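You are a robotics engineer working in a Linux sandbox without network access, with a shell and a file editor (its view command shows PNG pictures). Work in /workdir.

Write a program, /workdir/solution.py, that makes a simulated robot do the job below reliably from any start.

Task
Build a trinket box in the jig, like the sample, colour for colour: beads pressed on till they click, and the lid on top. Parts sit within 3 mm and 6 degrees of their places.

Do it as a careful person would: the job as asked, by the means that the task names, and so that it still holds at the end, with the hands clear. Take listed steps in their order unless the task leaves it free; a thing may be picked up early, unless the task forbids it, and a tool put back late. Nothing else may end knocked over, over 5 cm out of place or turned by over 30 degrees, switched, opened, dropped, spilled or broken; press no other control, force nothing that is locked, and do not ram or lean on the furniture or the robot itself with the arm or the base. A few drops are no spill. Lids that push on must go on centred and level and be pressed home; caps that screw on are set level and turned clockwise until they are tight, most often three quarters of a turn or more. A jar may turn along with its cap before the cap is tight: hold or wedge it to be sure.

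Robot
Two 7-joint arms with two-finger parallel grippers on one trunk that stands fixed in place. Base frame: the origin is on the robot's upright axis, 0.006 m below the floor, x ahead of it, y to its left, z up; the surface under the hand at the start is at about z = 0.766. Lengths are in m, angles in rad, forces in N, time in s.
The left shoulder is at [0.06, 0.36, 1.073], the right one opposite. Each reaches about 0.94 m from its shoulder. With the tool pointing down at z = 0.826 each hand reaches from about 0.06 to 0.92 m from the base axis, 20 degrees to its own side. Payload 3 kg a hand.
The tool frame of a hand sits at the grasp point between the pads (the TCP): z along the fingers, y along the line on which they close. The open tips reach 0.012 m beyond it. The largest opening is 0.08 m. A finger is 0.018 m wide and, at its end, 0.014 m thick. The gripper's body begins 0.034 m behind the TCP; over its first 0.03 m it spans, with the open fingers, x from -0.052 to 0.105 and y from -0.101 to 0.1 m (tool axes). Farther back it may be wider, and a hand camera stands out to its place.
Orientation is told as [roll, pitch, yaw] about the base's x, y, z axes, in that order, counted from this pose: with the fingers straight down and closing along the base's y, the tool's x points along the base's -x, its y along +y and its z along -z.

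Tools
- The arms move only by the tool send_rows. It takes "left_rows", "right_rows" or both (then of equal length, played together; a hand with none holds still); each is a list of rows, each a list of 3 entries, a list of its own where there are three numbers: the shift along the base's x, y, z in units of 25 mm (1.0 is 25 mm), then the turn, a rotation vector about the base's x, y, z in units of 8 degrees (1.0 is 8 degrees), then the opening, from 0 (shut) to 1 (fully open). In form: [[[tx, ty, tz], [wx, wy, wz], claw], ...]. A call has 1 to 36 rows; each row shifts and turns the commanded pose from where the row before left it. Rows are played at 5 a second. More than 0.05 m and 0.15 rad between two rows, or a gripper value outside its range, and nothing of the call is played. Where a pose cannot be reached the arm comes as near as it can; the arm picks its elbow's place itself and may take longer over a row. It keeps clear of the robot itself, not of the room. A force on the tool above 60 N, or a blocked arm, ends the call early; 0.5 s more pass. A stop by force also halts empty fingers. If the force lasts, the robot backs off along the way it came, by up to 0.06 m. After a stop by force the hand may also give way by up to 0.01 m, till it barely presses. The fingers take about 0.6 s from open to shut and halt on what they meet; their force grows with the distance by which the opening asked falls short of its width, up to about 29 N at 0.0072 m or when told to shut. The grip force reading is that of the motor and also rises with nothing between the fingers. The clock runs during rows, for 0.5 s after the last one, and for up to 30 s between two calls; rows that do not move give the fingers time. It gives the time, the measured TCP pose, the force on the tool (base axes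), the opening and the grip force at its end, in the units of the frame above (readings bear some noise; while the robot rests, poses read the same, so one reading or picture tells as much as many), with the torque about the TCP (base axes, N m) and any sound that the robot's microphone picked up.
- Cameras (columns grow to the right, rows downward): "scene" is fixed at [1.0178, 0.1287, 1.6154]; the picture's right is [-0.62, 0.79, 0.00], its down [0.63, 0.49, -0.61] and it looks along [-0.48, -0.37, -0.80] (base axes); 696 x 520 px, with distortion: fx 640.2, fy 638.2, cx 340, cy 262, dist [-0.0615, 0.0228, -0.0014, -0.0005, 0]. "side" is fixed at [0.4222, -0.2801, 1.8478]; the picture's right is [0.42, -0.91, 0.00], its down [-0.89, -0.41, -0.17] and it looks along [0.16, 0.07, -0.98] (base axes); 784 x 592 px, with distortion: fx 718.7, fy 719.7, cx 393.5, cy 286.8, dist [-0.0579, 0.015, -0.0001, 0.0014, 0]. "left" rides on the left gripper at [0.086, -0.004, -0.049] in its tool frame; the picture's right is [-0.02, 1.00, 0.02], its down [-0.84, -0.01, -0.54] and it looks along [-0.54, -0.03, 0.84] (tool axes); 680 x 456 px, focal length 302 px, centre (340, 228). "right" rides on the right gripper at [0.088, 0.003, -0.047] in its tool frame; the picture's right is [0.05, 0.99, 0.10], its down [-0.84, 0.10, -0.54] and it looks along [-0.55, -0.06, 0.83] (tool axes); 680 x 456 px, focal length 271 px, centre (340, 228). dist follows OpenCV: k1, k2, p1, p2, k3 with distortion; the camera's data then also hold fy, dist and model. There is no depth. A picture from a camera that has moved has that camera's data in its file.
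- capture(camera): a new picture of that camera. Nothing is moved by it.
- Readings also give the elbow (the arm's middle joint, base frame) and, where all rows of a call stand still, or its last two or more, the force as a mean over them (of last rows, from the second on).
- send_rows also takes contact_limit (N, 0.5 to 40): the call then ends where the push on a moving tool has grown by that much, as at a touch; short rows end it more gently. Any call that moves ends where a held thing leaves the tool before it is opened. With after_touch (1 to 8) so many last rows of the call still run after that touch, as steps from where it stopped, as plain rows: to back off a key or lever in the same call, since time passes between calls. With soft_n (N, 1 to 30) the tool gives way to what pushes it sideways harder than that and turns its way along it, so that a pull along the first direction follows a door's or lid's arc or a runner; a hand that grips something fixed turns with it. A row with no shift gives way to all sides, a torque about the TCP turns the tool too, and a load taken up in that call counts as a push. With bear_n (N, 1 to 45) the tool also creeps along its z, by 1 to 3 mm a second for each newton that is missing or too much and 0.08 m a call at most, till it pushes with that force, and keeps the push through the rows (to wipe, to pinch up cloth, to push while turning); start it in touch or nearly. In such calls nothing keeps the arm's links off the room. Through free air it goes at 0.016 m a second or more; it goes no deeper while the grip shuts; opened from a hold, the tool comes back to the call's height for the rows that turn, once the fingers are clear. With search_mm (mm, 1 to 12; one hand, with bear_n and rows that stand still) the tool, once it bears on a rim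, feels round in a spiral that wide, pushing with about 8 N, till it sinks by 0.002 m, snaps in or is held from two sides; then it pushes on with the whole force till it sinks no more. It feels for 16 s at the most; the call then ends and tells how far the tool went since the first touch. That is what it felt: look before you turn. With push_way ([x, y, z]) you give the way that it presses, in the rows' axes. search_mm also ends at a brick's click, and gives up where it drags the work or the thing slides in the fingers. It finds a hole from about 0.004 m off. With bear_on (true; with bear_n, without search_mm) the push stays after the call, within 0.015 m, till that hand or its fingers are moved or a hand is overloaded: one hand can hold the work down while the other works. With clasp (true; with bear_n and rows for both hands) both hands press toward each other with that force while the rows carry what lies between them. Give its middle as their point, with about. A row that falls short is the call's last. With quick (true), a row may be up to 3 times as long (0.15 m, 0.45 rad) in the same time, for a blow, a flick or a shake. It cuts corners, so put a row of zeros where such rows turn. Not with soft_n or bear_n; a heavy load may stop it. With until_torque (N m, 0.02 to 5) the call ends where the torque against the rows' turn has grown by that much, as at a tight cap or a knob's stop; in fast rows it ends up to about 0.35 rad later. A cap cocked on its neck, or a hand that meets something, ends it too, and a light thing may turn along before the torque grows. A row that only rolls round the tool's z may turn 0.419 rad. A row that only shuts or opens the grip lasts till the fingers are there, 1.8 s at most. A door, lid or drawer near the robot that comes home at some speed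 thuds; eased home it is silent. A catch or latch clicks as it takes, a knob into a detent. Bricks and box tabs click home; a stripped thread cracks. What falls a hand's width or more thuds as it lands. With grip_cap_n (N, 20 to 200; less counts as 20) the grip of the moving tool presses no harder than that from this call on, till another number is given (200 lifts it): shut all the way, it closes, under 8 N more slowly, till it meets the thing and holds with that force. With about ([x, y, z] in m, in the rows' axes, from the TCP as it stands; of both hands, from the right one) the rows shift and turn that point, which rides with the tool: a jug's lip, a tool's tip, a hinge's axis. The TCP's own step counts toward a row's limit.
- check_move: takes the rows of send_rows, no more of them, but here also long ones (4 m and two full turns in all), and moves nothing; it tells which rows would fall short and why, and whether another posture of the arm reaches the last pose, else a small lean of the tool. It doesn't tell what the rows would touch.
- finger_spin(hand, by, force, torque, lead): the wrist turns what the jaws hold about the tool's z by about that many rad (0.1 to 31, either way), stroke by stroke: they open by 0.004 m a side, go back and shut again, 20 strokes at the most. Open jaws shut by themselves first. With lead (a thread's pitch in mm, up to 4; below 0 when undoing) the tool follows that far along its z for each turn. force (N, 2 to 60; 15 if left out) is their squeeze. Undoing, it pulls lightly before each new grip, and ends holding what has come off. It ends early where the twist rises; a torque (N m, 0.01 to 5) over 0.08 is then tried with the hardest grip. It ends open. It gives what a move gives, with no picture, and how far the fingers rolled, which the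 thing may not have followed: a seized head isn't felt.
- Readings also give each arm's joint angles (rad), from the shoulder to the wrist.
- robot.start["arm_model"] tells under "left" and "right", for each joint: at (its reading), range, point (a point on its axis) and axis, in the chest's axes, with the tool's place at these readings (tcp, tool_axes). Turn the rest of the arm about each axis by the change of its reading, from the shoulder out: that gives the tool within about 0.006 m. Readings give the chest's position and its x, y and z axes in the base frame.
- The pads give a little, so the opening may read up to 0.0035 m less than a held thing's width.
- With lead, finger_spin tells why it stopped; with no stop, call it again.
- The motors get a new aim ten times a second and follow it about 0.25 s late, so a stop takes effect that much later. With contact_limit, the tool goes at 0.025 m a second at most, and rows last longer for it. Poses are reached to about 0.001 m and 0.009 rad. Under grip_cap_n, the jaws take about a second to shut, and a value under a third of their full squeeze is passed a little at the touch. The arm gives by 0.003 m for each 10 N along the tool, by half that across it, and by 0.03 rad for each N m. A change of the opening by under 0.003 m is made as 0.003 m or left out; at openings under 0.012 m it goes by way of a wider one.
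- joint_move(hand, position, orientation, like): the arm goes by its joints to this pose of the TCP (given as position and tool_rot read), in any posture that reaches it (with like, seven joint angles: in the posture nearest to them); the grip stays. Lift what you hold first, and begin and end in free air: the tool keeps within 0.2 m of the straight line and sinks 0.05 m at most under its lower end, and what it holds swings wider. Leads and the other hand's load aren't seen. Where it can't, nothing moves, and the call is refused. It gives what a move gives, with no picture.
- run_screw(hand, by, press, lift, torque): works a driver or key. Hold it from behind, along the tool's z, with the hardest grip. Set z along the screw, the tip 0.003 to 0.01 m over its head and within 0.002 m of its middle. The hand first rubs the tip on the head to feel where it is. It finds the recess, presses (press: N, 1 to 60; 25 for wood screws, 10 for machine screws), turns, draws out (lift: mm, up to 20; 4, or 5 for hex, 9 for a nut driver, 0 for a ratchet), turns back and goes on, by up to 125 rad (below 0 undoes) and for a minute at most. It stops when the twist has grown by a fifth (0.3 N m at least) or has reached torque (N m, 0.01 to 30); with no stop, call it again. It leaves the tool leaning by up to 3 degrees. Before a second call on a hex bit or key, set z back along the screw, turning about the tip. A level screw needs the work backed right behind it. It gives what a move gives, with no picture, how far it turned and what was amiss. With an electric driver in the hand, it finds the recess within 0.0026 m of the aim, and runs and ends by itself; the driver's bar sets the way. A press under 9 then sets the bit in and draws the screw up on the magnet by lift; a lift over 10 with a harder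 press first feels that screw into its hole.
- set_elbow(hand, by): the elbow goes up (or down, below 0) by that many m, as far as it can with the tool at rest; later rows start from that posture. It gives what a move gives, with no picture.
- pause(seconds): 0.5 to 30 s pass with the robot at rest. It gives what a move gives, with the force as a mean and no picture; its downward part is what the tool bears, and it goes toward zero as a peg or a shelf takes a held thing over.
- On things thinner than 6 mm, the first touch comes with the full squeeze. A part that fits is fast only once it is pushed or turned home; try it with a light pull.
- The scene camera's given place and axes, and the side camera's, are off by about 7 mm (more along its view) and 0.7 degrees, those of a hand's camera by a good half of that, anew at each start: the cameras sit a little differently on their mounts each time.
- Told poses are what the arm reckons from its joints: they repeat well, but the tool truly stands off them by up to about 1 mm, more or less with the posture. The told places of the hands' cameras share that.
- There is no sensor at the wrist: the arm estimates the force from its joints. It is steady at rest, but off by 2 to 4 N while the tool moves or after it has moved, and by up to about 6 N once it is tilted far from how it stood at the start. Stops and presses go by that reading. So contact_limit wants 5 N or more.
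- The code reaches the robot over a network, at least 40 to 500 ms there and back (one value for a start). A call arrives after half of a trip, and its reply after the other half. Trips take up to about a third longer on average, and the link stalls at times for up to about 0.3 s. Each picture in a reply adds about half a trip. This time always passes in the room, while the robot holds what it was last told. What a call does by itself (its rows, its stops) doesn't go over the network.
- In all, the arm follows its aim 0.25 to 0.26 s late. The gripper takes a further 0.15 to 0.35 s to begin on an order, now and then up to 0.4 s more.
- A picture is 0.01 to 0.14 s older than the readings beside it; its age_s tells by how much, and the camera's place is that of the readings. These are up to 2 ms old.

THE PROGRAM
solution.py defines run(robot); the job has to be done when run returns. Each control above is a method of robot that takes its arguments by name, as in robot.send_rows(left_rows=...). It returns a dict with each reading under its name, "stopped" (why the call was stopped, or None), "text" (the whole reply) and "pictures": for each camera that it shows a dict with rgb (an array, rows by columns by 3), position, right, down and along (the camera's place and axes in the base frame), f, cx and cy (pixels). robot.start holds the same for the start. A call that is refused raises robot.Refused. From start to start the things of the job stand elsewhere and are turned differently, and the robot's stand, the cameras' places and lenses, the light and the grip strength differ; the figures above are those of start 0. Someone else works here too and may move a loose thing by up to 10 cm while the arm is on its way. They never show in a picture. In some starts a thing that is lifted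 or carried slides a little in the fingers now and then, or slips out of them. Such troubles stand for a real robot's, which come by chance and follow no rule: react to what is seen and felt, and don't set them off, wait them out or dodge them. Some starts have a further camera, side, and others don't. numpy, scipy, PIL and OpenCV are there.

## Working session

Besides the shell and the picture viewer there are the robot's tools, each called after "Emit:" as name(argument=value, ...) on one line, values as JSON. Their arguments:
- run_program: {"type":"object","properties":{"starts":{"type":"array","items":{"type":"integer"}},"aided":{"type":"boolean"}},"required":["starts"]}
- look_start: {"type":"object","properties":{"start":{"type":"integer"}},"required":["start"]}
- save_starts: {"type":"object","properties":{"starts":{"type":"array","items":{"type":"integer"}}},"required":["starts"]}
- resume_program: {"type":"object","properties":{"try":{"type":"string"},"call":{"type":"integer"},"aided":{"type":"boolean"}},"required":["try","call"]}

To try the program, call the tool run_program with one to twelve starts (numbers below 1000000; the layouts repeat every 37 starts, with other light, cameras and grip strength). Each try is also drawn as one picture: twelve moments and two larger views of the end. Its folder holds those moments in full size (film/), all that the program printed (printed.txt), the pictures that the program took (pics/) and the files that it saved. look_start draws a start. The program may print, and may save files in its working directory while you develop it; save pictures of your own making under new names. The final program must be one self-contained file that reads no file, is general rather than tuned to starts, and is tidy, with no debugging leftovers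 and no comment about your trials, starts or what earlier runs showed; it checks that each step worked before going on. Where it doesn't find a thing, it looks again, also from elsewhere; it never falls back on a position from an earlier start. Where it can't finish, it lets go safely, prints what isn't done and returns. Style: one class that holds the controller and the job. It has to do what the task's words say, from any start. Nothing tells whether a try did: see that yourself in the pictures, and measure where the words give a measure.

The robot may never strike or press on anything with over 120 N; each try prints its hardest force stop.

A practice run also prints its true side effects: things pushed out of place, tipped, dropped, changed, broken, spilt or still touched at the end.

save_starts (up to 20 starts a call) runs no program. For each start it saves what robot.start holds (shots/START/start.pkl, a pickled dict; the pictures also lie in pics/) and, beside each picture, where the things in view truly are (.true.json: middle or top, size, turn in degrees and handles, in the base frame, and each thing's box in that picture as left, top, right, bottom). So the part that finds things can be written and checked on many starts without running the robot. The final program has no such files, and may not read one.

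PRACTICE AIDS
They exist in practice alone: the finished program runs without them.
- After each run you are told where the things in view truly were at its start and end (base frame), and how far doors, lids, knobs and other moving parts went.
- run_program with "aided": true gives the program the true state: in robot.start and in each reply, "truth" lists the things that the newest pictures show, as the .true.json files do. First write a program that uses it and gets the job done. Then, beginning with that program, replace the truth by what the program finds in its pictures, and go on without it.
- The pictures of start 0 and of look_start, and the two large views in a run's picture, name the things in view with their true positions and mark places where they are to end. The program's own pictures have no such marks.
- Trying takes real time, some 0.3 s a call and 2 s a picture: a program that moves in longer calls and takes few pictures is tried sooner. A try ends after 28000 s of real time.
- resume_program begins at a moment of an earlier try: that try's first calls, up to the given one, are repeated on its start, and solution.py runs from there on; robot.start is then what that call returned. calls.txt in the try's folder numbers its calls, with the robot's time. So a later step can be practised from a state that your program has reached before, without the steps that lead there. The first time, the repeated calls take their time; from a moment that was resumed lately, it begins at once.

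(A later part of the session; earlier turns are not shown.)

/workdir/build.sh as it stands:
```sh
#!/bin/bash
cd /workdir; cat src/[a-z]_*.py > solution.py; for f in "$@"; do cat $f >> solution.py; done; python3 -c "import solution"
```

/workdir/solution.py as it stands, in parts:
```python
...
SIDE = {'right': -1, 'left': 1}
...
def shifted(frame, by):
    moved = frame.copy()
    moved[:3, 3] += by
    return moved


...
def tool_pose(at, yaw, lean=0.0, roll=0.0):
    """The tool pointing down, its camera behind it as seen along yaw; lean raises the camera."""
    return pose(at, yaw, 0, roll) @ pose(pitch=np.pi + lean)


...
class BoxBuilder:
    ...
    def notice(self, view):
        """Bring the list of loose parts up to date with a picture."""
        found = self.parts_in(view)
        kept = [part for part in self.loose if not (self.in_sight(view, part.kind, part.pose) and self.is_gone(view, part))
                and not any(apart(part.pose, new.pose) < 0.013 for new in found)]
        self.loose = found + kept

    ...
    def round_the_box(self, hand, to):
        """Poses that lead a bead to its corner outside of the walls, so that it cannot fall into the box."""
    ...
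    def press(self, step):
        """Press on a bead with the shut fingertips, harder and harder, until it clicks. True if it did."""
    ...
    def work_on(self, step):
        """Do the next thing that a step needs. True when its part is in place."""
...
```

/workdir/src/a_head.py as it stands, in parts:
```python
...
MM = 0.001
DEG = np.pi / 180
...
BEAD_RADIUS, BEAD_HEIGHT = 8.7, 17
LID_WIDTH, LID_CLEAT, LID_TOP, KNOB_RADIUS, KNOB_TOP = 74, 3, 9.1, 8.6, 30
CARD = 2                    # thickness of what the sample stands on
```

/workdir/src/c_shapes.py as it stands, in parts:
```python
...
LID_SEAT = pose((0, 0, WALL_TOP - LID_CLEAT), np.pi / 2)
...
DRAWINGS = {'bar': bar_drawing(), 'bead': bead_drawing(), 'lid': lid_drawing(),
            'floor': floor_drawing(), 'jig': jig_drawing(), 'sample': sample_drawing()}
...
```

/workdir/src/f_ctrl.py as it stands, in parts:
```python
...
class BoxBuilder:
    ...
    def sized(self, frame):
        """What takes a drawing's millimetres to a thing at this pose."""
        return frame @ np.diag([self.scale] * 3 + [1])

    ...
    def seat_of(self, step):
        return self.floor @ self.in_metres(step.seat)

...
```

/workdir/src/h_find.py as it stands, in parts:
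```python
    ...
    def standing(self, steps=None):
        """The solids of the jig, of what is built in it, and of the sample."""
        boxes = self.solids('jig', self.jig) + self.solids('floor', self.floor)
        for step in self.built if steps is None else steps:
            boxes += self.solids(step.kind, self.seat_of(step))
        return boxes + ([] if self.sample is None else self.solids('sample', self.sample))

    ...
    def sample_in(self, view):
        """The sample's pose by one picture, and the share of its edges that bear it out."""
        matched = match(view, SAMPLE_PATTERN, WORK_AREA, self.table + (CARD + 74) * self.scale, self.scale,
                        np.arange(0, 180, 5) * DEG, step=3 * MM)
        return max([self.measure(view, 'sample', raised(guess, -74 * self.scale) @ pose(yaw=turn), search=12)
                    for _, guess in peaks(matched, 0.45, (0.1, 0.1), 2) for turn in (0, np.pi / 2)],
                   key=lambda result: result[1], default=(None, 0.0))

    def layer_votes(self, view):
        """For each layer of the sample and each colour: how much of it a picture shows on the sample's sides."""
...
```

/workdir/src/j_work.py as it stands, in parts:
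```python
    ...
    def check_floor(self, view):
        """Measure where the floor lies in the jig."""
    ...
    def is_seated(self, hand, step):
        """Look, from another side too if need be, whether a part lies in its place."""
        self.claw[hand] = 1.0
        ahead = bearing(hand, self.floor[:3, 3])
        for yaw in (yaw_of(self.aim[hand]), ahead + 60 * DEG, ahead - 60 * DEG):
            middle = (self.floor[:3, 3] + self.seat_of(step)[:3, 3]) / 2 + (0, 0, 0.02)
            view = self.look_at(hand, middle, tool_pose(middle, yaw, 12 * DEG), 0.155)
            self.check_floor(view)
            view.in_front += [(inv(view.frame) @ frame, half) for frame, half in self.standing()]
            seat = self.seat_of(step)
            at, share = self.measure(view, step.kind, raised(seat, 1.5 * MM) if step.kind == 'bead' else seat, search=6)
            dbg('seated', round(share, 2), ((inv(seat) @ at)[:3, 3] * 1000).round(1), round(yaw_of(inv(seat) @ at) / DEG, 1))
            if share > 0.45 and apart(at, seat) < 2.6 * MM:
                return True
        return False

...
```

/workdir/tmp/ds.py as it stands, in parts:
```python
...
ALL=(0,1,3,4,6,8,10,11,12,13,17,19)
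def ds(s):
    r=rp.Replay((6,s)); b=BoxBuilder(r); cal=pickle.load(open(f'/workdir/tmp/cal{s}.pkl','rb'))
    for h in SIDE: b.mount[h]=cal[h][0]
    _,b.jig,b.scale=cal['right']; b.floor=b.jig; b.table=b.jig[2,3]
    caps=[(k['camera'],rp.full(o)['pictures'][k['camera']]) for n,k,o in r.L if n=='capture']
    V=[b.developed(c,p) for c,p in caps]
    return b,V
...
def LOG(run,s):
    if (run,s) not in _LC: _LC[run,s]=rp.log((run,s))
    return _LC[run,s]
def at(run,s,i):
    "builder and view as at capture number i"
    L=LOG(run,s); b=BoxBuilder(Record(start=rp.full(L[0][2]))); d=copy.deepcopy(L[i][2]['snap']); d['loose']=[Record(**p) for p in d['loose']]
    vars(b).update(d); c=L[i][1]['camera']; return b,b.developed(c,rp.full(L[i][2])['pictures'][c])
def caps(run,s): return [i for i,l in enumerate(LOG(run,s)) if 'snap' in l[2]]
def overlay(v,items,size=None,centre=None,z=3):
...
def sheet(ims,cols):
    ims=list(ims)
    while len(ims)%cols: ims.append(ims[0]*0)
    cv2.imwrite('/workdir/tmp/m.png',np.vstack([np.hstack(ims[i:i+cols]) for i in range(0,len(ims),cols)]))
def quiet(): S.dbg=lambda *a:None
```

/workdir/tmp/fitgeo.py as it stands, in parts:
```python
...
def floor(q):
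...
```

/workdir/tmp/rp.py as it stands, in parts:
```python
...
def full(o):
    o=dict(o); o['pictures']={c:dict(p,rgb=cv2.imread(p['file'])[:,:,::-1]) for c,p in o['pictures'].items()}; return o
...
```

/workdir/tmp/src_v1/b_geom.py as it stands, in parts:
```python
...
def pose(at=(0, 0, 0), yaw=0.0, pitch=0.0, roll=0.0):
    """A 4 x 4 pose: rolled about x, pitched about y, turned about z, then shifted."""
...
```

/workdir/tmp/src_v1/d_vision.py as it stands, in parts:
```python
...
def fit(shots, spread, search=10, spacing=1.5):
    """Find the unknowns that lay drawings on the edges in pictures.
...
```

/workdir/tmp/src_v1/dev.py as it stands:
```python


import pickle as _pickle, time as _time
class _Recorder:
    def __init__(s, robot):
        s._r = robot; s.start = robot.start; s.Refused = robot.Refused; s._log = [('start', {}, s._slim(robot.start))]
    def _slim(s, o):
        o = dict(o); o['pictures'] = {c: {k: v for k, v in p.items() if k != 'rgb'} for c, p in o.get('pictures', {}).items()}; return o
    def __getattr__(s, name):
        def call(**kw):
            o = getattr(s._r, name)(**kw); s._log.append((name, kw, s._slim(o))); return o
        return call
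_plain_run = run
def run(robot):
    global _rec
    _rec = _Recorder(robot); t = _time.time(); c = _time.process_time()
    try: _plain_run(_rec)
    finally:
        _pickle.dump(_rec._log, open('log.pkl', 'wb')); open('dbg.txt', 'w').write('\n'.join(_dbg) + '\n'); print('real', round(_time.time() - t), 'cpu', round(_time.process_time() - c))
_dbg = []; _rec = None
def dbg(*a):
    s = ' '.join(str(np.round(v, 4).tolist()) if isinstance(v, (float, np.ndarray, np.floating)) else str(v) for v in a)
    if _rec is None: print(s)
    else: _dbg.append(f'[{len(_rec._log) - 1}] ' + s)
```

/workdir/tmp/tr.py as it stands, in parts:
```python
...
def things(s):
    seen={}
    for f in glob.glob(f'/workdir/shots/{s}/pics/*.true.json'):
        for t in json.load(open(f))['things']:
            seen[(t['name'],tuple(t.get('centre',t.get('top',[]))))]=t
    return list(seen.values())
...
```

```bash
cd /workdir/tmp && cat > t15.py <<'E'
from ds import *
ims=[]
for s,i in ((22,348),(1,365)):
    b,v=at(9,s,i); step=Record(kind='lid',seat=LID_SEAT); b.built.append(step); b.check_floor(v); b.built.pop()
    v.in_front += [(inv(v.frame) @ f, h) for f, h in b.standing()]
    seat=b.seat_of(step)
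    x,sh=fit([(v,DRAWINGS['lid'],lambda x: inv(v.frame)@b.sized(seat@pose(x[:3],*x[3:])))],[2*MM,2*MM,3*MM,2*DEG,DEG,DEG],8,2)
    print(sh,x[:3]*1000,x[3:]/DEG)
    ims.append(overlay(v,[(DRAWINGS['lid'],b.sized(seat@pose(x[:3],*x[3:])))],(300,300),z=2.5))
sheet(ims,2)
E
python3 t15.py
```

```text
floor 0.57 [-0.27, 0.01, -0.28] 0.39
0.9319306236963082 [-0.25 -0.73 -2.05] [-0.66 -0.33  0.19]
floor 0.57 [0.93, 0.58, -0.12] 0.07
0.9227535866315482 [-0.26  0.82 -2.52] [ 0.13 -0.25  0.17]
```

View /workdir/tmp/m.png

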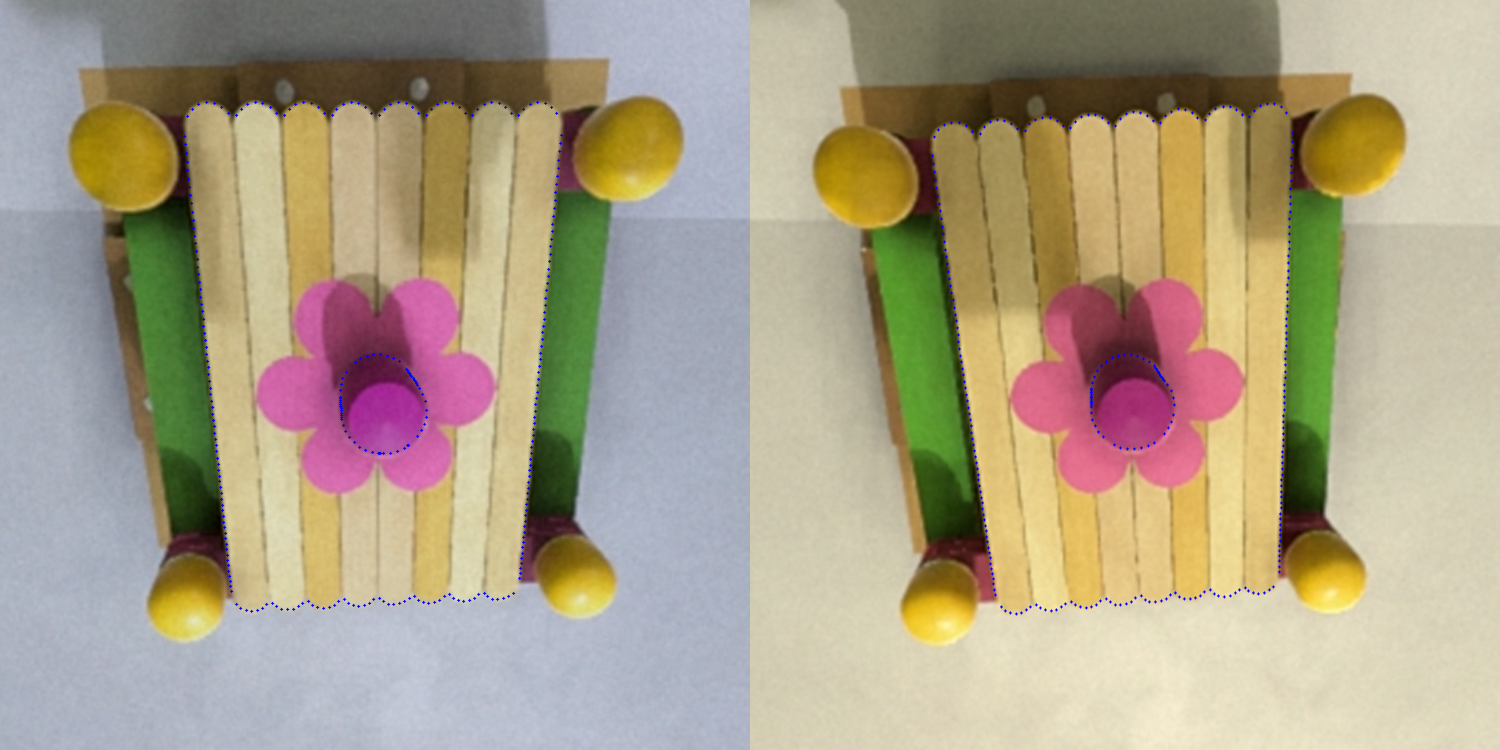

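```bash
cd /workdir && sed -i 's/KNOB_TOP = 74, 3, 9.1/KNOB_TOP = 74, 5.2, 9.1/' src/a_head.py && sed -i 's/if share > 0.45 and apart(at, seat)/if share > 0.62 and apart(at, seat)/' src/j_work.py && ./build.sh src/dev.py && cd tmp && cat > t16.py <<'E'
from ds import *
quiet()
for s in (22,1,4):
    t=[t for t in tr.things(s) if 'sample' in t['name']][0]; print(t['centre'],t['foot_top_z'],t['yaw'])
    L=LOG(9,s); i=[i for i in caps(9,s) if L[i][2]['snap']['sample'] is not None][0]
    for j in (i-2,i):
        b,v=at(9,s,j); T,sh=b.sample_in(v)
        x,sh2=fit([(v,DRAWINGS['sample'],lambda x: inv(v.frame)@b.sized(T@pose(x[:3],x[3])))],[2*MM,2*MM,3*MM,2*DEG],8,2)
        print(s,j,round(sh,2),T[:3,3]*1000,round(sh2,2),(T[2,3]+x[2]-b.table)/b.scale)
E
python3 t16.py
```

```text
Traceback (most recent call last):
  File "/workdir/tmp/t16.py", line 4, in <module>
    t=[t for t in tr.things(s) if 'sample' in t['name']][0]; print(t['centre'],t['foot_top_z'],t['yaw'])
      ~~~~~~~~~~~~~~~~~~~~~~~~~~~~~~~~~~~~~~~~~~~~~~~~~~^^^
IndexError: list index out of range
```

```bash
cd /workdir/tmp && sed -i "s/    t=\[t for t in tr.things(s) if 'sample' in t\['name'\]\]\[0\]; print(.*/    print([(t['centre'],t['foot_top_z']) for t in tr.things(s) if 'sample' in t['name'] or 'floor' in t['name']])/" t16.py && python3 t16.py
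```

```text
[([0.719, -0.165, 0.803], [0.766, 0.839])]
22 20 0.63 [711.5  183.98 768.24] 0.86 5.9117673814926945
22 22 0.46 [713.42 182.96 768.17] 0.92 5.12686850335919
[([0.708, -0.196, 0.786], [0.75, 0.822]), ([0.707, 0.149, 0.795], [0.75, 0.84])]
1 20 0.72 [726.14 145.9  752.14] 0.91 5.574428127415708
1 22 0.58 [728.71 146.22 752.09] 0.91 5.1137709087730085
[([0.751, 0.242, 0.803], [0.758, 0.847])]Traceback (most recent call last):
  File "/workdir/tmp/t16.py", line 5, in <module>
    L=LOG(9,s); i=[i for i in caps(9,s) if L[i][2]['snap']['sample'] is not None][0]
                  ~~~~~~~~~~~~~~~~~~~~~~~~~~~~~~~~~~~~~~~~~~~~~~~~~~~~~~~~~~~~~~~^^^
IndexError: list index out of range
```

```bash
cd /workdir && sed -i 's/^CARD = 2 /CARD = 5 /' src/a_head.py && ./build.sh src/dev.py && cd tmp && cat > t16.py <<'E'
from ds import *
quiet()
for s in (22,1):
    L=LOG(9,s); i=[i for i in caps(9,s) if L[i][2]['snap']['sample'] is not None][0]
    b,v=at(9,s,i); b.sample,sh=b.sample_in(v); print(sh,b.layer_votes(v).ravel())
for s in ALL:
    b,V=ds(s); b.sample,sh=b.sample_in(V[-1]); print(s,round(sh,2),b.layer_votes(V[-1]).ravel())
E
python3 t16.py
```

```text
0.917356805479152 [1. 0. 0. 0. 0. 0. 0. 0. 0. 0. 1. 0. 0. 0. 0. 0.]
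0.9149924147261007 [1. 0. 0. 0. 0. 0. 0. 0. 0. 0. 1. 0. 0. 0. 0. 0.]
0 0.89 [1. 0. 0. 0. 0. 0. 0. 0. 0. 0. 1. 0. 0. 0. 0. 0.]
1 0.85 [1.   0.   0.   0.   0.   0.99 0.   0.   0.   0.   1.   0.   0.   0.   0.   0.96]
3 0.95 [0. 0. 0. 0. 0. 1. 0. 0. 0. 0. 0. 0. 0. 0. 0. 1.]
4 0.93 [1. 0. 0. 0. 0. 1. 0. 0. 0. 0. 1. 0. 0. 0. 0. 1.]
6 0.95 [1. 0. 0. 0. 0. 1. 0. 0. 0. 0. 1. 0. 0. 0. 0. 1.]
8 0.47 [1. 0. 0. 0. 0. 1. 0. 0. 0. 0. 1. 0. 0. 0. 0. 1.]
10 0.94 [0. 0. 0. 0. 0. 1. 0. 0. 0. 0. 0. 0. 0. 0. 0. 1.]
11 0.93 [1. 0. 0. 0. 0. 0. 0. 0. 0. 0. 1. 0. 0. 0. 0. 0.]
12 0.75 [1.   0.   0.   0.   0.   1.   0.   0.   0.   0.   1.   0.   0.   0.   0.   0.83]
13 0.9 [1. 0. 0. 0. 0. 0. 0. 0. 0. 0. 1. 0. 0. 0. 0. 0.]
17 0.95 [1. 0. 0. 0. 0. 0. 0. 0. 0. 0. 1. 0. 0. 0. 0. 0.]
19 0.93 [1. 0. 0. 0. 0. 1. 0. 0. 0. 0. 1. 0. 0. 0. 0. 1.]
```

```bash
cd /workdir && python3 -m pyflakes solution.py 2>&1 | head; cd tmp && cat > t17.py <<'E'
from ds import *
# smoke test: a robot that goes where told and shows the same picture
class Mock:
    Refused=RuntimeError
    def __init__(s,b,pic): s.b=b; s.pic=pic; s.T={h:b.aim[h].copy() for h in SIDE}; s.n=0
    def send_rows(s,**k):
        st=dict(s.b.state,stopped=None,heard=None); s.n+=1
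        for h in SIDE:
            for t,w,c in k.get(h+'_rows',[]):
                assert norm(t)*0.025<0.05 and norm(w)*8*DEG<0.15
                s.T[h]=shifted(s.T[h],np.array(t)*0.025); s.T[h][:3,:3]=Rotation.from_rotvec(np.array(w)*8*DEG).as_matrix()@s.T[h][:3,:3]
            st[h+'_position']=s.T[h][:3,3]; st[h+'_tool_rot']=Rotation.from_matrix((s.T[h]@pose(pitch=-np.pi))[:3,:3]).as_euler('xyz'); st[h+'_finger_gap']=0.0135
        return st
    def capture(s,camera): return {'pictures':{camera:s.pic}}
for i in (62,188,332):
    b,v=at(9,22,i); L=LOG(9,22); b.robot=Mock(b,list(rp.full(L[i][2])['pictures'].values())[0]); b.last_view=v; b.notice(v)
    b.steps=L[caps(9,22)[-1]][2]['snap']['built']+[Record(kind='lid',colour=None,seat=LID_SEAT)]
    S.dbg=lambda *a: print(a[0],end=' ')
    step=b.steps[len(b.built)]
    try:
        for _ in range(3): b.work_on(step)
    except Mishap as m: print('M',m)
    if step.kind=='bead':
        try: b.press(step)
        except Mishap as m: print('M',m)
        for y in (0.2,-0.2): print([((t-b.floor)[:2,3]*1000).round() for t in b.round_the_box('right',shifted(b.floor@tool_pose((0,0,0.1),0),(-0.05,y/4,0)))])
E
python3 t17.py
```

```text
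python3.13: No module named pyflakes
plan gap in hand in hand floor in hand floor hover off in hand entered lowered floor seated floor seated floor seated M the bar is not in its place
plan gap in hand in hand floor in hand floor hover off in hand entered lowered floor seated floor seated floor seated M the bead is not in its place
press press press press press M the bead is not on its dowel
[array([-15., 109.])]
[array([110.,  -8.]), array([ 67., -87.]), array([ -21., -108.])]
plan gap in hand in hand floor in hand floor hover off in hand entered lowered floor seated floor seated floor seated M the lid is not in its place
```

Emit:
run_program(starts=[0,2,3,5,6,7,8,9,10,11,12,13], aided=true)

```text
start 0: the program ran to its end; ended at 377 s after 116 calls; force stops 0; side effects: none; picture: runs/011_start0/film.png
truly, at the start (base frame, m): purple drilled bar middle [0.688, -0.041, 0.772], turned -12.0 degrees; purple drilled bar middle [0.5, -0.196, 0.772], turned 96.0 degrees; plain drilled bar middle [0.701, -0.136, 0.772], turned -170.0 degrees; plain drilled bar middle [0.656, 0.011, 0.772], turned -6.0 degrees; green drilled bar middle [0.63, -0.076, 0.772], turned 3.0 degrees; green drilled bar middle [0.648, -0.588, 0.772], turned 141.0 degrees; pink drilled bar middle [0.651, -0.354, 0.772], turned 155.0 degrees; pink drilled bar middle [0.665, -0.435, 0.772], turned -55.0 degrees; knobbed stick lid middle [0.511, -0.418, 0.781], turned -124.0 degrees; corner bead middle [0.54, -0.233, 0.774], turned 179.0 degrees; corner bead middle [0.547, -0.026, 0.774], turned 99.0 degrees; corner bead middle [0.52, -0.291, 0.774], turned -55.0 degrees; corner bead middle [0.536, -0.141, 0.774], turned -99.0 degrees; sample trinket box middle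 [0.637, 0.111, 0.814], turned -89.0 degrees; rubber stamp middle [0.855, 0.211, 0.805], turned -56.0 degrees; cotton rag middle [0.671, 0.352, 0.767], its own corners [[0.525, 0.486, 0.767], [0.534, 0.226, 0.768], [0.8, 0.229, 0.766], [0.791, 0.488, 0.768]], 100% lying open
truly, at the end (base frame, m): purple drilled bar middle [0.69, -0.239, 0.793], turned 85.0 degrees; purple drilled bar middle [0.502, -0.163, 0.773], turned 83.0 degrees; plain drilled bar middle [0.701, -0.136, 0.772], turned -170.0 degrees; plain drilled bar middle [0.656, 0.011, 0.772], turned -6.0 degrees; green drilled bar middle [0.63, -0.076, 0.772], turned 3.0 degrees; green drilled bar middle [0.648, -0.588, 0.772], turned 141.0 degrees; pink drilled bar middle [0.651, -0.354, 0.772], turned 155.0 degrees; pink drilled bar middle [0.665, -0.435, 0.772], turned -55.0 degrees; knobbed stick lid middle [0.511, -0.418, 0.781], turned -124.0 degrees; corner bead middle [0.54, -0.233, 0.774], turned 179.0 degrees; corner bead middle [0.547, -0.026, 0.774], turned 99.0 degrees; corner bead middle [0.52, -0.291, 0.774], turned -55.0 degrees; corner bead middle [0.536, -0.141, 0.774], turned -99.0 degrees; cotton rag middle [0.671, 0.352, 0.767], its own corners [[0.525, 0.486, 0.767], [0.534, 0.226, 0.768], [0.8, 0.229, 0.766], [0.791, 0.488, 0.768]], 100% lying open; dowelled stick floor middle [0.642, -0.235, 0.804], turned -95.0 degrees
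Part 1: the right arm was stopped: stopped in row 8 (right hand): the held thing left the tool; th.
Part 2: no purple bar can be taken.
Part 2: no purple bar can be taken.
Part 2: no purple bar can be taken.
not done 1
[]
real 729 cpu 153

start 2: the program ran to its end; ended at 861 s after 357 calls; force stops 0; side effects: none; picture: runs/011_start2/film.png
truly, at the start (base frame, m): purple drilled bar middle [0.751, -0.23, 0.77], turned 19.0 degrees; purple drilled bar middle [0.767, -0.011, 0.77], turned 133.0 degrees; plain drilled bar middle [0.82, -0.342, 0.77], turned -118.0 degrees; plain drilled bar middle [0.794, -0.527, 0.77], turned -71.0 degrees; green drilled bar middle [0.617, -0.067, 0.77], turned 57.0 degrees; green drilled bar middle [0.678, -0.072, 0.77], turned 85.0 degrees; pink drilled bar middle [0.708, 0.043, 0.77], turned 25.0 degrees; pink drilled bar middle [0.7, -0.469, 0.77], turned 3.0 degrees; knobbed stick lid middle [0.647, -0.35, 0.779], turned -104.0 degrees; corner bead middle [0.598, 0.086, 0.772], turned -90.0 degrees; corner bead middle [0.617, 0.05, 0.772], turned 16.0 degrees; corner bead middle [0.737, -0.35, 0.772], turned 55.0 degrees; corner bead middle [0.676, -0.222, 0.772], turned 60.0 degrees; sample trinket box middle [0.733, 0.214, 0.809], turned -85.0 degrees
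truly, at the end (base frame, m): purple drilled bar middle [0.82, -0.13, 0.787], turned 93.0 degrees; purple drilled bar middle [0.73, -0.136, 0.787], turned 93.0 degrees; plain drilled bar middle [0.778, -0.178, 0.798], turned -176.0 degrees; plain drilled bar middle [0.772, -0.088, 0.798], turned -176.0 degrees; green drilled bar middle [0.73, -0.136, 0.809], turned 93.0 degrees; green drilled bar middle [0.82, -0.13, 0.809], turned -87.0 degrees; pink drilled bar middle [0.778, -0.178, 0.82], turned 3.0 degrees; pink drilled bar middle [0.772, -0.088, 0.82], turned 4.0 degrees; knobbed stick lid middle [0.775, -0.133, 0.835], turned -87.0 degrees; corner bead middle [0.732, -0.18, 0.835], turned -83.0 degrees; corner bead middle [0.727, -0.091, 0.835], turned -61.0 degrees; corner bead middle [0.822, -0.175, 0.835], turned 170.0 degrees; corner bead middle [0.817, -0.085, 0.835], turned 19.0 degrees; cotton rag middle [0.712, 0.451, 0.765], its own corners [[0.547, 0.561, 0.766], [0.596, 0.305, 0.767], [0.858, 0.349, 0.765], [0.809, 0.604, 0.767]], 100% lying open
[]
real 1166 cpu 114

start 3: the program ran to its end; ended at 305 s after 86 calls; force stops 0; side effects: none; picture: runs/011_start3/film.png
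truly, at the start (base frame, m): purple drilled bar middle [0.857, -0.041, 0.762], turned -25.0 degrees; purple drilled bar middle [0.607, -0.395, 0.762], turned 72.0 degrees; plain drilled bar middle [0.682, -0.153, 0.762], turned 31.0 degrees; plain drilled bar middle [0.664, -0.265, 0.762], turned -157.0 degrees; green drilled bar middle [0.76, -0.491, 0.762], turned -146.0 degrees; green drilled bar middle [0.774, -0.319, 0.762], turned 171.0 degrees; pink drilled bar middle [0.708, -0.045, 0.762], turned -121.0 degrees; pink drilled bar middle [0.782, -0.366, 0.762], turned -1.0 degrees; knobbed stick lid middle [0.675, -0.434, 0.771], turned -119.0 degrees; corner bead middle [0.739, 0.052, 0.764], turned 179.0 degrees; corner bead middle [0.762, -0.036, 0.764], turned 39.0 degrees; corner bead middle [0.651, -0.027, 0.764], turned -53.0 degrees; corner bead middle [0.705, 0.044, 0.764], turned -9.0 degrees; sample trinket box middle [0.801, 0.158, 0.802], turned -132.0 degrees; dowelled stick floor middle [0.8, -0.189, 0.793], turned -96.0 degrees; cotton rag middle [0.837, 0.398, 0.757], its own corners [[0.692, 0.534, 0.758], [0.699, 0.274, 0.758], [0.964, 0.273, 0.757], [0.959, 0.532, 0.758]], 100% lying open
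truly, at the end (base frame, m): purple drilled bar middle [0.858, -0.041, 0.762], turned -25.0 degrees; purple drilled bar middle [0.607, -0.395, 0.762], turned 72.0 degrees; plain drilled bar middle [0.682, -0.153, 0.762], turned 31.0 degrees; plain drilled bar middle [0.664, -0.265, 0.762], turned -157.0 degrees; green drilled bar middle [0.76, -0.491, 0.762], turned -146.0 degrees; green drilled bar middle [0.774, -0.319, 0.762], turned 171.0 degrees; pink drilled bar middle [0.708, -0.045, 0.762], turned -121.0 degrees; pink drilled bar middle [0.782, -0.366, 0.762], turned -1.0 degrees; knobbed stick lid middle [0.675, -0.434, 0.771], turned -119.0 degrees; corner bead middle [0.739, 0.052, 0.764], turned 179.0 degrees; corner bead middle [0.762, -0.036, 0.764], turned 39.0 degrees; corner bead middle [0.651, -0.027, 0.764], turned -53.0 degrees; corner bead middle [0.705, 0.044, 0.764], turned -9.0 degrees
Part 1: no purple bar can be taken.
Part 1: something was in the way to the bar.
Part 1: something was in the way to the bar.
not done 0
[]
real 619 cpu 117

start 5: the program crashed; ended at 973 s after 377 calls; force stops 0; side effects: none; picture: runs/011_start5/film.png
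truly, at the start (base frame, m): purple drilled bar middle [0.615, 0.097, 0.766], turned 179.0 degrees; purple drilled bar middle [0.627, -0.341, 0.766], turned -25.0 degrees; plain drilled bar middle [0.669, -0.003, 0.766], turned -14.0 degrees; plain drilled bar middle [0.775, -0.417, 0.766], turned 139.0 degrees; green drilled bar middle [0.588, 0.063, 0.766], turned -175.0 degrees; green drilled bar middle [0.565, -0.081, 0.766], turned -98.0 degrees; pink drilled bar middle [0.72, -0.252, 0.766], turned -13.0 degrees; pink drilled bar middle [0.647, -0.049, 0.766], turned 6.0 degrees; knobbed stick lid middle [0.601, -0.433, 0.775], turned 15.0 degrees; corner bead middle [0.51, 0.09, 0.768], turned 101.0 degrees; corner bead middle [0.521, -0.284, 0.768], turned -155.0 degrees; corner bead middle [0.624, -0.29, 0.768], turned 161.0 degrees; corner bead middle [0.556, -0.27, 0.768], turned -38.0 degrees; sample trinket box middle [0.617, 0.196, 0.806], turned -97.0 degrees; dowelled stick floor middle [0.679, -0.148, 0.797], turned -85.0 degrees
truly, at the end (base frame, m): purple drilled bar middle [0.634, -0.152, 0.783], turned -85.0 degrees; purple drilled bar middle [0.726, -0.144, 0.783], turned -85.0 degrees; plain drilled bar middle [0.684, -0.195, 0.795], turned 5.0 degrees; plain drilled bar middle [0.676, -0.102, 0.795], turned 5.0 degrees; green drilled bar middle [0.634, -0.152, 0.807], turned 95.0 degrees; green drilled bar middle [0.726, -0.144, 0.807], turned -85.0 degrees; pink drilled bar middle [0.684, -0.194, 0.818], turned 5.0 degrees; pink drilled bar middle [0.676, -0.102, 0.818], turned 5.0 degrees; knobbed stick lid middle [0.601, -0.433, 0.775], turned 15.0 degrees; corner bead middle [0.682, -0.268, 0.768], turned -142.0 degrees;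 corner bead middle [0.508, -0.298, 0.768], turned -47.0 degrees; corner bead middle [0.722, -0.098, 0.833], turned 120.0 degrees; corner bead middle [0.127, -0.1, 0.054], turned -173.0 degrees; dowelled stick floor middle [0.68, -0.148, 0.797], turned -85.0 degrees; cotton rag middle [0.604, 0.435, 0.761], its own corners [[0.436, 0.541, 0.761], [0.492, 0.287, 0.762], [0.752, 0.336, 0.761], [0.698, 0.59, 0.762]], 100% lying open; pen stand with a star middle [0.883, -0.121, 0.801], turned -153.0 degrees
Part 5: the bar is not as it was.
Part 10: the right arm was stopped: stopped in row 12 (right hand): the held thing left the tool; t.
Part 10: the right arm was stopped: stopped in row 9 (right hand): the held thing left the tool; th.
Part 10: the bead would not go on.
not done 9
[]
real 1506 cpu 294
Traceback (most recent call last):
  File "solution.py", line 1414, in run
    try: _plain_run(_rec)
         ~~~~~~~~~~^^^^^^
  File "solution.py", line 1397, in run
    BoxBuilder(robot).build()
    ~~~~~~~~~~~~~~~~~~~~~~~^^
  File "solution.py", line 1393, in build
    self.park(hand)
    ~~~~~~~~~^^^^^^
  File "solution.py", line 719, in park
    self.travel(hand, tool_pose((0.38, 0.42 * SIDE[hand], self.table + 0.27), 0))
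    ~~~~~~~~~~~^^^^^^^^^^^^^^^^^^^^^^^^^^^^^^^^^^^^^^^^^^^^^^^^^^^^^^^^^^^^^^^^^^
  File "solution.py", line 716, in travel
    self.go(hand, path + (glide(hand, stops[-1], to, 0.02) if norm(stops[-1] - to) > 0 else []), 2)
    ~~~~~~~^^^^^^^^^^^^^^^^^^^^^^^^^^^^^^^^^^^^^^^^^^^^^^^^^^^^^^^^^^^^^^^^^^^^^^^^^^^^^^^^^^^^^^^^
  File "solution.py", line 677, in go
    raise Mishap(f'the {hand} arm was stopped: {self.state["stopped"]}')
<run_path>.Mishap: the right arm was stopped: stopped in row 6 (right hand): the held thing left the tool; the commanded pose is now the measured one

start 6: the program ran to its end; ended at 851 s after 395 calls; force stops 0; side effects: none; picture: runs/011_start6/film.png
truly, at the start (base frame, m): purple drilled bar middle [0.82, -0.245, 0.767], turned -73.0 degrees; purple drilled bar middle [0.667, -0.223, 0.767], turned -163.0 degrees; plain drilled bar middle [0.815, -0.405, 0.767], turned 6.0 degrees; plain drilled bar middle [0.807, -0.352, 0.767], turned -174.0 degrees; green drilled bar middle [0.671, 0.15, 0.767], turned -180.0 degrees; green drilled bar middle [0.756, -0.015, 0.767], turned -168.0 degrees; pink drilled bar middle [0.65, -0.099, 0.767], turned -37.0 degrees; pink drilled bar middle [0.725, 0.051, 0.767], turned 179.0 degrees; knobbed stick lid middle [0.682, -0.403, 0.776], turned 105.0 degrees; corner bead middle [0.587, 0.145, 0.77], turned -27.0 degrees; corner bead middle [0.652, -0.028, 0.77], turned -18.0 degrees; corner bead middle [0.626, 0.023, 0.77], turned 25.0 degrees; corner bead middle [0.713, 0.119, 0.77], turned -159.0 degrees; sample trinket box middle [0.718, 0.248, 0.809], turned -81.0 degrees; dowelled stick floor middle [0.777, -0.099, 0.799], turned -86.0 degrees
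truly, at the end (base frame, m): purple drilled bar middle [0.825, -0.094, 0.785], turned 94.0 degrees; purple drilled bar middle [0.73, -0.101, 0.785], turned -86.0 degrees; plain drilled bar middle [0.774, -0.05, 0.797], turned 4.0 degrees; plain drilled bar middle [0.781, -0.146, 0.797], turned -176.0 degrees; green drilled bar middle [0.825, -0.094, 0.809], turned -86.0 degrees; green drilled bar middle [0.73, -0.101, 0.809], turned -86.0 degrees; pink drilled bar middle [0.781, -0.146, 0.821], turned 4.0 degrees; pink drilled bar middle [0.774, -0.05, 0.821], turned -176.0 degrees; knobbed stick lid middle [0.778, -0.097, 0.837], turned 94.0 degrees; corner bead middle [0.733, -0.149, 0.837], turned -21.0 degrees; corner bead middle [0.822, -0.047, 0.837], turned 43.0 degrees; corner bead middle [0.829, -0.143, 0.837], turned 148.0 degrees; corner bead middle [0.726, -0.054, 0.837], turned 55.0 degrees; cotton rag middle [0.705, 0.485, 0.762], its own corners [[0.538, 0.592, 0.763], [0.592, 0.337, 0.764], [0.853, 0.385, 0.762], [0.8, 0.639, 0.764]], 100% lying open
[]
real 1218 cpu 119

start 7: the program ran to its end; ended at 864 s after 374 calls; force stops 0; side effects: none; picture: runs/011_start7/film.png
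truly, at the start (base frame, m): purple drilled bar middle [0.749, -0.339, 0.759], turned -60.0 degrees; purple drilled bar middle [0.665, -0.09, 0.759], turned -180.0 degrees; plain drilled bar middle [0.732, -0.527, 0.759], turned 176.0 degrees; plain drilled bar middle [0.591, -0.209, 0.759], turned 117.0 degrees; green drilled bar middle [0.679, -0.391, 0.759], turned 166.0 degrees; green drilled bar middle [0.782, -0.472, 0.759], turned -11.0 degrees; pink drilled bar middle [0.53, -0.067, 0.759], turned 52.0 degrees; pink drilled bar middle [0.709, -0.018, 0.759], turned 151.0 degrees; knobbed stick lid middle [0.555, -0.37, 0.767], turned -83.0 degrees; corner bead middle [0.59, -0.02, 0.761], turned -92.0 degrees; corner bead middle [0.583, 0.062, 0.761], turned -128.0 degrees; corner bead middle [0.64, -0.349, 0.761], turned -123.0 degrees; corner bead middle [0.53, -0.178, 0.761], turned -67.0 degrees; sample trinket box middle [0.647, 0.158, 0.798], turned -84.0 degrees; dowelled stick floor middle [0.694, -0.195, 0.789], turned -87.0 degrees; cotton rag middle [0.634, 0.39, 0.754], its own corners [[0.469, 0.5, 0.755], [0.518, 0.245, 0.755], [0.78, 0.287, 0.754], [0.732, 0.543, 0.755]], 100% lying open
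truly, at the end (base frame, m): purple drilled bar middle [0.74, -0.193, 0.776], turned -87.0 degrees; purple drilled bar middle [0.65, -0.198, 0.776], turned -87.0 degrees; plain drilled bar middle [0.692, -0.15, 0.787], turned -177.0 degrees; plain drilled bar middle [0.697, -0.24, 0.787], turned -177.0 degrees; green drilled bar middle [0.74, -0.193, 0.798], turned 93.0 degrees; green drilled bar middle [0.65, -0.198, 0.798], turned -87.0 degrees; pink drilled bar middle [0.692, -0.15, 0.81], turned 3.0 degrees; pink drilled bar middle [0.697, -0.24, 0.81], turned 3.0 degrees; knobbed stick lid middle [0.555, -0.37, 0.767], turned -83.0 degrees; corner bead middle [0.737, -0.147, 0.824], turned -101.0 degrees; corner bead middle [0.652, -0.243, 0.824], turned 56.0 degrees; corner bead middle [0.742, -0.238, 0.824], turned -152.0 degrees; corner bead middle [0.647, -0.152, 0.824], turned -64.0 degrees; cotton rag middle [0.634, 0.39, 0.754], its own corners [[0.469, 0.5, 0.755], [0.518, 0.245, 0.755], [0.78, 0.287, 0.754], [0.732, 0.543, 0.755]], 100% lying open
Part 13: no lid can be taken.
Part 13: no lid can be taken.
Part 13: no lid can be taken.
not done 12
[]
real 1267 cpu 147

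start 8: the program ran to its end; ended at 876 s after 362 calls; force stops 0; side effects: none; picture: runs/011_start8/film.png
truly, at the start (base frame, m): purple drilled bar middle [0.499, 0.131, 0.762], turned -89.0 degrees; purple drilled bar middle [0.612, -0.237, 0.762], turned 11.0 degrees; plain drilled bar middle [0.574, -0.201, 0.762], turned -171.0 degrees; plain drilled bar middle [0.655, 0.117, 0.762], turned -3.0 degrees; green drilled bar middle [0.73, -0.173, 0.762], turned 155.0 degrees; green drilled bar middle [0.724, -0.393, 0.762], turned 160.0 degrees; pink drilled bar middle [0.609, 0.198, 0.762], turned 168.0 degrees; pink drilled bar middle [0.507, -0.052, 0.762], turned -87.0 degrees; knobbed stick lid middle [0.539, -0.332, 0.77], turned -62.0 degrees; corner bead middle [0.649, 0.043, 0.764], turned -85.0 degrees; corner bead middle [0.703, 0.053, 0.764], turned -63.0 degrees; corner bead middle [0.519, 0.231, 0.764], turned -142.0 degrees; corner bead middle [0.569, 0.103, 0.764], turned 41.0 degrees; dowelled stick floor middle [0.665, -0.057, 0.792], turned -89.0 degrees; sample trinket box middle [0.631, 0.293, 0.801], turned -85.0 degrees; pen stand with a star middle [0.839, -0.046, 0.795], turned -111.0 degrees
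truly, at the end (base frame, m): purple drilled bar middle [0.621, -0.058, 0.779], turned -90.0 degrees; purple drilled bar middle [0.711, -0.057, 0.779], turned 90.0 degrees; plain drilled bar middle [0.666, -0.102, 0.79], turned -180.0 degrees; plain drilled bar middle [0.666, -0.012, 0.79], turned 0.0 degrees; green drilled bar middle [0.711, -0.057, 0.801], turned 91.0 degrees; green drilled bar middle [0.621, -0.058, 0.801], turned 90.0 degrees; pink drilled bar middle [0.666, -0.012, 0.812], turned -180.0 degrees; pink drilled bar middle [0.666, -0.102, 0.812], turned -180.0 degrees; knobbed stick lid middle [0.539, -0.332, 0.77], turned -62.0 degrees; corner bead middle [0.711, -0.102, 0.827], turned -159.0 degrees; corner bead middle [0.711, -0.012, 0.827], turned -60.0 degrees; corner bead middle [0.62, -0.012, 0.827], turned 69.0 degrees; corner bead middle [0.104, -0.164, 0.054], turned 173.0 degrees; sample trinket box middle [0.631, 0.293, 0.801], turned -85.0 degrees; cotton rag middle [0.633, 0.53, 0.757], its own corners [[0.474, 0.648, 0.758], [0.51, 0.39, 0.758], [0.774, 0.421, 0.757], [0.738, 0.678, 0.758]], 100% lying open
Part 4: the bar is not as it was.
Part 11: the right arm was stopped: stopped in row 3 (right hand): the held thing left the tool; th.
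Part 12: no bead can be taken.
Part 12: no bead can be taken.
Part 12: no bead can be taken.
not done 11
[]
real 1280 cpu 191

start 9: the program ran to its end; ended at 828 s after 393 calls; force stops 0; side effects: none; picture: runs/011_start9/film.png
truly, at the start (base frame, m): purple drilled bar middle [0.739, 0.052, 0.771], turned -161.0 degrees; purple drilled bar middle [0.85, -0.388, 0.771], turned 89.0 degrees; plain drilled bar middle [0.84, -0.29, 0.771], turned 10.0 degrees; plain drilled bar middle [0.808, -0.07, 0.771], turned -154.0 degrees; green drilled bar middle [0.779, 0.014, 0.771], turned -6.0 degrees; green drilled bar middle [0.768, -0.413, 0.771], turned -90.0 degrees; pink drilled bar middle [0.661, -0.47, 0.771], turned -163.0 degrees; pink drilled bar middle [0.648, -0.177, 0.771], turned -152.0 degrees; knobbed stick lid middle [0.663, -0.355, 0.78], turned -109.0 degrees; corner bead middle [0.704, -0.087, 0.774], turned -155.0 degrees; corner bead middle [0.751, -0.284, 0.774], turned 121.0 degrees; corner bead middle [0.637, -0.23, 0.774], turned -102.0 degrees; corner bead middle [0.667, -0.014, 0.774], turned 139.0 degrees; sample trinket box middle [0.744, 0.161, 0.811], turned -96.0 degrees; dowelled stick floor middle [0.779, -0.179, 0.801], turned -91.0 degrees
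truly, at the end (base frame, m): purple drilled bar middle [0.734, -0.178, 0.788], turned -92.0 degrees; purple drilled bar middle [0.824, -0.18, 0.788], turned 89.0 degrees; plain drilled bar middle [0.778, -0.223, 0.799], turned -1.0 degrees; plain drilled bar middle [0.78, -0.134, 0.799], turned 179.0 degrees; green drilled bar middle [0.734, -0.177, 0.811], turned -92.0 degrees; green drilled bar middle [0.824, -0.179, 0.811], turned -91.0 degrees; pink drilled bar middle [0.78, -0.133, 0.822], turned 179.0 degrees; pink drilled bar middle [0.778, -0.223, 0.822], turned 179.0 degrees; knobbed stick lid middle [0.779, -0.177, 0.837], turned -91.0 degrees; corner bead middle [0.825, -0.134, 0.837], turned -114.0 degrees; corner bead middle [0.823, -0.225, 0.837], turned -62.0 degrees; corner bead middle [0.733, -0.223, 0.837], turned -104.0 degrees; corner bead middle [0.735, -0.132, 0.837], turned 147.0 degrees
[]
real 1232 cpu 155

start 10: the program ran to its end; ended at 816 s after 351 calls; force stops 0; side effects: none; picture: runs/011_start10/film.png
truly, at the start (base frame, m): purple drilled bar middle [0.621, 0.043, 0.76], turned -95.0 degrees; purple drilled bar middle [0.687, -0.257, 0.76], turned -163.0 degrees; plain drilled bar middle [0.693, -0.074, 0.76], turned -4.0 degrees; plain drilled bar middle [0.548, -0.113, 0.76], turned 164.0 degrees; green drilled bar middle [0.567, -0.073, 0.76], turned -8.0 degrees; green drilled bar middle [0.767, -0.463, 0.76], turned -153.0 degrees; pink drilled bar middle [0.713, -0.372, 0.76], turned 20.0 degrees; pink drilled bar middle [0.556, -0.238, 0.76], turned 78.0 degrees; knobbed stick lid middle [0.568, -0.397, 0.769], turned 115.0 degrees; corner bead middle [0.583, -0.003, 0.763], turned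 -87.0 degrees; corner bead middle [0.483, -0.053, 0.763], turned 72.0 degrees; corner bead middle [0.532, 0.088, 0.763], turned -25.0 degrees; corner bead middle [0.496, -0.017, 0.763], turned 21.0 degrees; sample trinket box middle [0.606, 0.196, 0.801], turned -93.0 degrees; dowelled stick floor middle [0.682, -0.155, 0.791], turned -84.0 degrees; turf offcut middle [0.873, 0.176, 0.758], turned -84.0 degrees
truly, at the end (base frame, m): purple drilled bar middle [0.728, -0.15, 0.778], turned -84.0 degrees; purple drilled bar middle [0.637, -0.159, 0.778], turned -84.0 degrees; plain drilled bar middle [0.687, -0.2, 0.789], turned 6.0 degrees; plain drilled bar middle [0.678, -0.108, 0.789], turned -174.0 degrees; green drilled bar middle [0.728, -0.149, 0.801], turned -84.0 degrees; green drilled bar middle [0.637, -0.159, 0.801], turned -84.0 degrees; pink drilled bar middle [0.677, -0.109, 0.812], turned 6.0 degrees; pink drilled bar middle [0.687, -0.2, 0.812], turned 6.0 degrees; knobbed stick lid middle [0.568, -0.397, 0.769], turned 115.0 degrees; corner bead middle [0.723, -0.104, 0.827], turned -109.0 degrees; corner bead middle [0.733, -0.195, 0.827], turned 47.0 degrees; corner bead middle [0.641, -0.205, 0.827], turned 161.0 degrees; corner bead middle [0.631, -0.113, 0.827], turned 28.0 degrees; cotton rag middle [0.59, 0.425, 0.755], its own corners [[0.419, 0.527, 0.756], [0.482, 0.274, 0.757], [0.741, 0.331, 0.755], [0.679, 0.583, 0.757]], 100% lying open; sample trinket box middle [0.606, 0.196, 0.801], turned -93.0 degrees
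Part 1: the bar is not as it was.
Part 13: no lid can be taken.
Part 13: no lid can be taken.
Part 13: no lid can be taken.
not done 12
[]
real 1253 cpu 189

start 11: the program ran to its end; ended at 628 s after 231 calls; force stops 0; side effects: none; picture: runs/011_start11/film.png
truly, at the start (base frame, m): purple drilled bar middle [0.836, 0.056, 0.765], turned -94.0 degrees; purple drilled bar middle [0.694, -0.391, 0.765], turned -14.0 degrees; plain drilled bar middle [0.843, -0.36, 0.765], turned -32.0 degrees; plain drilled bar middle [0.718, 0.069, 0.765], turned -59.0 degrees; green drilled bar middle [0.881, -0.056, 0.765], turned 178.0 degrees; green drilled bar middle [0.859, -0.473, 0.765], turned -152.0 degrees; pink drilled bar middle [0.709, -0.175, 0.765], turned -160.0 degrees; pink drilled bar middle [0.846, -0.274, 0.765], turned -7.0 degrees; knobbed stick lid middle [0.705, -0.308, 0.773], turned -89.0 degrees; corner bead middle [0.649, 0.006, 0.767], turned -171.0 degrees; corner bead middle [0.733, -0.004, 0.767], turned 160.0 degrees; corner bead middle [0.697, -0.095, 0.767], turned 177.0 degrees; corner bead middle [0.691, -0.048, 0.767], turned 100.0 degrees; sample trinket box middle [0.807, 0.223, 0.804], turned -56.0 degrees
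truly, at the end (base frame, m): purple drilled bar middle [0.788, -0.13, 0.782], turned -92.0 degrees; purple drilled bar middle [0.877, -0.133, 0.782], turned -92.0 degrees; plain drilled bar middle [0.831, -0.176, 0.793], turned -2.0 degrees; plain drilled bar middle [0.834, -0.087, 0.793], turned -2.0 degrees; green drilled bar middle [0.876, -0.057, 0.765], turned 179.0 degrees; green drilled bar middle [0.877, -0.133, 0.804], turned 88.0 degrees; pink drilled bar middle [0.709, -0.175, 0.765], turned -160.0 degrees; pink drilled bar middle [0.846, -0.274, 0.765], turned -7.0 degrees; knobbed stick lid middle [0.705, -0.308, 0.773], turned -89.0 degrees; corner bead middle [0.649, 0.006, 0.767], turned -171.0 degrees; corner bead middle [0.733, -0.004, 0.767], turned 160.0 degrees; corner bead middle [0.697, -0.095, 0.767], turned 177.0 degrees; corner bead middle [0.691, -0.048, 0.767], turned 100.0 degrees
Part 1: the right arm was stopped: stopped in row 5 (right hand): the held thing left the tool; th.
Part 6: no green bar can be taken.
Part 6: no green bar can be taken.
Part 6: no green bar can be taken.
not done 5
[]
real 909 cpu 155

start 12: the program ran to its end; ended at 650 s after 201 calls; force stops 0; side effects: none; picture: runs/011_start12/film.png
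truly, at the start (base frame, m): purple drilled bar middle [0.801, -0.235, 0.772], turned -2.0 degrees; purple drilled bar middle [0.759, -0.182, 0.772], turned -174.0 degrees; plain drilled bar middle [0.723, -0.482, 0.772], turned -171.0 degrees; plain drilled bar middle [0.744, -0.057, 0.772], turned -12.0 degrees; green drilled bar middle [0.767, -0.53, 0.772], turned 164.0 degrees; green drilled bar middle [0.696, -0.633, 0.772], turned -165.0 degrees; pink drilled bar middle [0.68, -0.107, 0.772], turned -41.0 degrees; pink drilled bar middle [0.795, -0.435, 0.772], turned 172.0 degrees; knobbed stick lid middle [0.608, -0.451, 0.781], turned -100.0 degrees; corner bead middle [0.644, -0.208, 0.774], turned -81.0 degrees; corner bead middle [0.652, -0.301, 0.774], turned 70.0 degrees; corner bead middle [0.583, -0.229, 0.774], turned -127.0 degrees; corner bead middle [0.6, -0.076, 0.774], turned -65.0 degrees; sample trinket box middle [0.75, 0.029, 0.813], turned -99.0 degrees; cotton rag middle [0.785, 0.272, 0.766], its own corners [[0.641, 0.408, 0.767], [0.646, 0.148, 0.768], [0.911, 0.146, 0.766], [0.907, 0.405, 0.768]], 100% lying open; dowelled stick floor middle [0.744, -0.315, 0.803], turned -97.0 degrees
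truly, at the end (base frame, m): purple drilled bar middle [0.697, -0.31, 0.789], turned -97.0 degrees; purple drilled bar middle [0.791, -0.321, 0.789], turned 83.0 degrees; plain drilled bar middle [0.739, -0.363, 0.801], turned 173.0 degrees; plain drilled bar middle [0.743, -0.059, 0.772], turned -11.0 degrees; green drilled bar middle [0.767, -0.53, 0.772], turned 164.0 degrees; green drilled bar middle [0.696, -0.633, 0.772], turned -165.0 degrees; pink drilled bar middle [0.68, -0.107, 0.772], turned -41.0 degrees; pink drilled bar middle [0.795, -0.435, 0.772], turned 172.0 degrees; knobbed stick lid middle [0.608, -0.451, 0.781], turned -100.0 degrees; corner bead middle [0.644, -0.208, 0.774], turned -81.0 degrees; corner bead middle [0.652, -0.301, 0.774], turned 70.0 degrees; corner bead middle [0.583, -0.229, 0.774], turned -127.0 degrees; corner bead middle [0.6, -0.076, 0.774], turned -65.0 degrees
Part 2: the bar is not as it was.
Part 2: the right arm was stopped: stopped in row 8 (right hand): the held thing left the tool; th.
Part 4: something was in the way to the bar.
Part 4: something was in the way to the bar.
Part 4: something was in the way to the bar.
not done 3
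[]
real 981 cpu 195

start 13: the program ran to its end; ended at 807 s after 371 calls; force stops 0; side effects: none; picture: runs/011_start13/film.png
truly, at the start (base frame, m): purple drilled bar middle [0.798, -0.317, 0.775], turned -151.0 degrees; purple drilled bar middle [0.821, -0.37, 0.775], turned -133.0 degrees; plain drilled bar middle [0.814, -0.017, 0.775], turned 86.0 degrees; plain drilled bar middle [0.81, 0.097, 0.775], turned -1.0 degrees; green drilled bar middle [0.724, -0.043, 0.775], turned -63.0 degrees; green drilled bar middle [0.744, -0.478, 0.775], turned -154.0 degrees; pink drilled bar middle [0.706, 0.048, 0.775], turned -19.0 degrees; pink drilled bar middle [0.796, -0.244, 0.775], turned 175.0 degrees; knobbed stick lid middle [0.672, -0.336, 0.784], turned -105.0 degrees; corner bead middle [0.682, -0.204, 0.778], turned -89.0 degrees; corner bead middle [0.674, -0.026, 0.778], turned -128.0 degrees; corner bead middle [0.644, -0.098, 0.778], turned -136.0 degrees; corner bead middle [0.709, -0.234, 0.778], turned -44.0 degrees
truly, at the end (base frame, m): purple drilled bar middle [0.778, -0.165, 0.792], turned -93.0 degrees; purple drilled bar middle [0.869, -0.169, 0.792], turned -93.0 degrees; plain drilled bar middle [0.821, -0.212, 0.804], turned -3.0 degrees; plain drilled bar middle [0.826, -0.122, 0.804], turned -3.0 degrees; green drilled bar middle [0.869, -0.17, 0.815], turned 87.0 degrees; green drilled bar middle [0.778, -0.165, 0.815], turned -93.0 degrees; pink drilled bar middle [0.826, -0.122, 0.826], turned -3.0 degrees; pink drilled bar middle [0.822, -0.213, 0.826], turned -3.0 degrees; knobbed stick lid middle [0.823, -0.166, 0.841], turned -93.0 degrees; corner bead middle [0.867, -0.215, 0.841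], turned 43.0 degrees; corner bead middle [0.776, -0.21, 0.841], turned -71.0 degrees; corner bead middle [0.78, -0.12, 0.841], turned -45.0 degrees; corner bead middle [0.871, -0.124, 0.841], turned -42.0 degrees
Part 11: the bead is not as it was.
[]
real 1075 cpu 125
```

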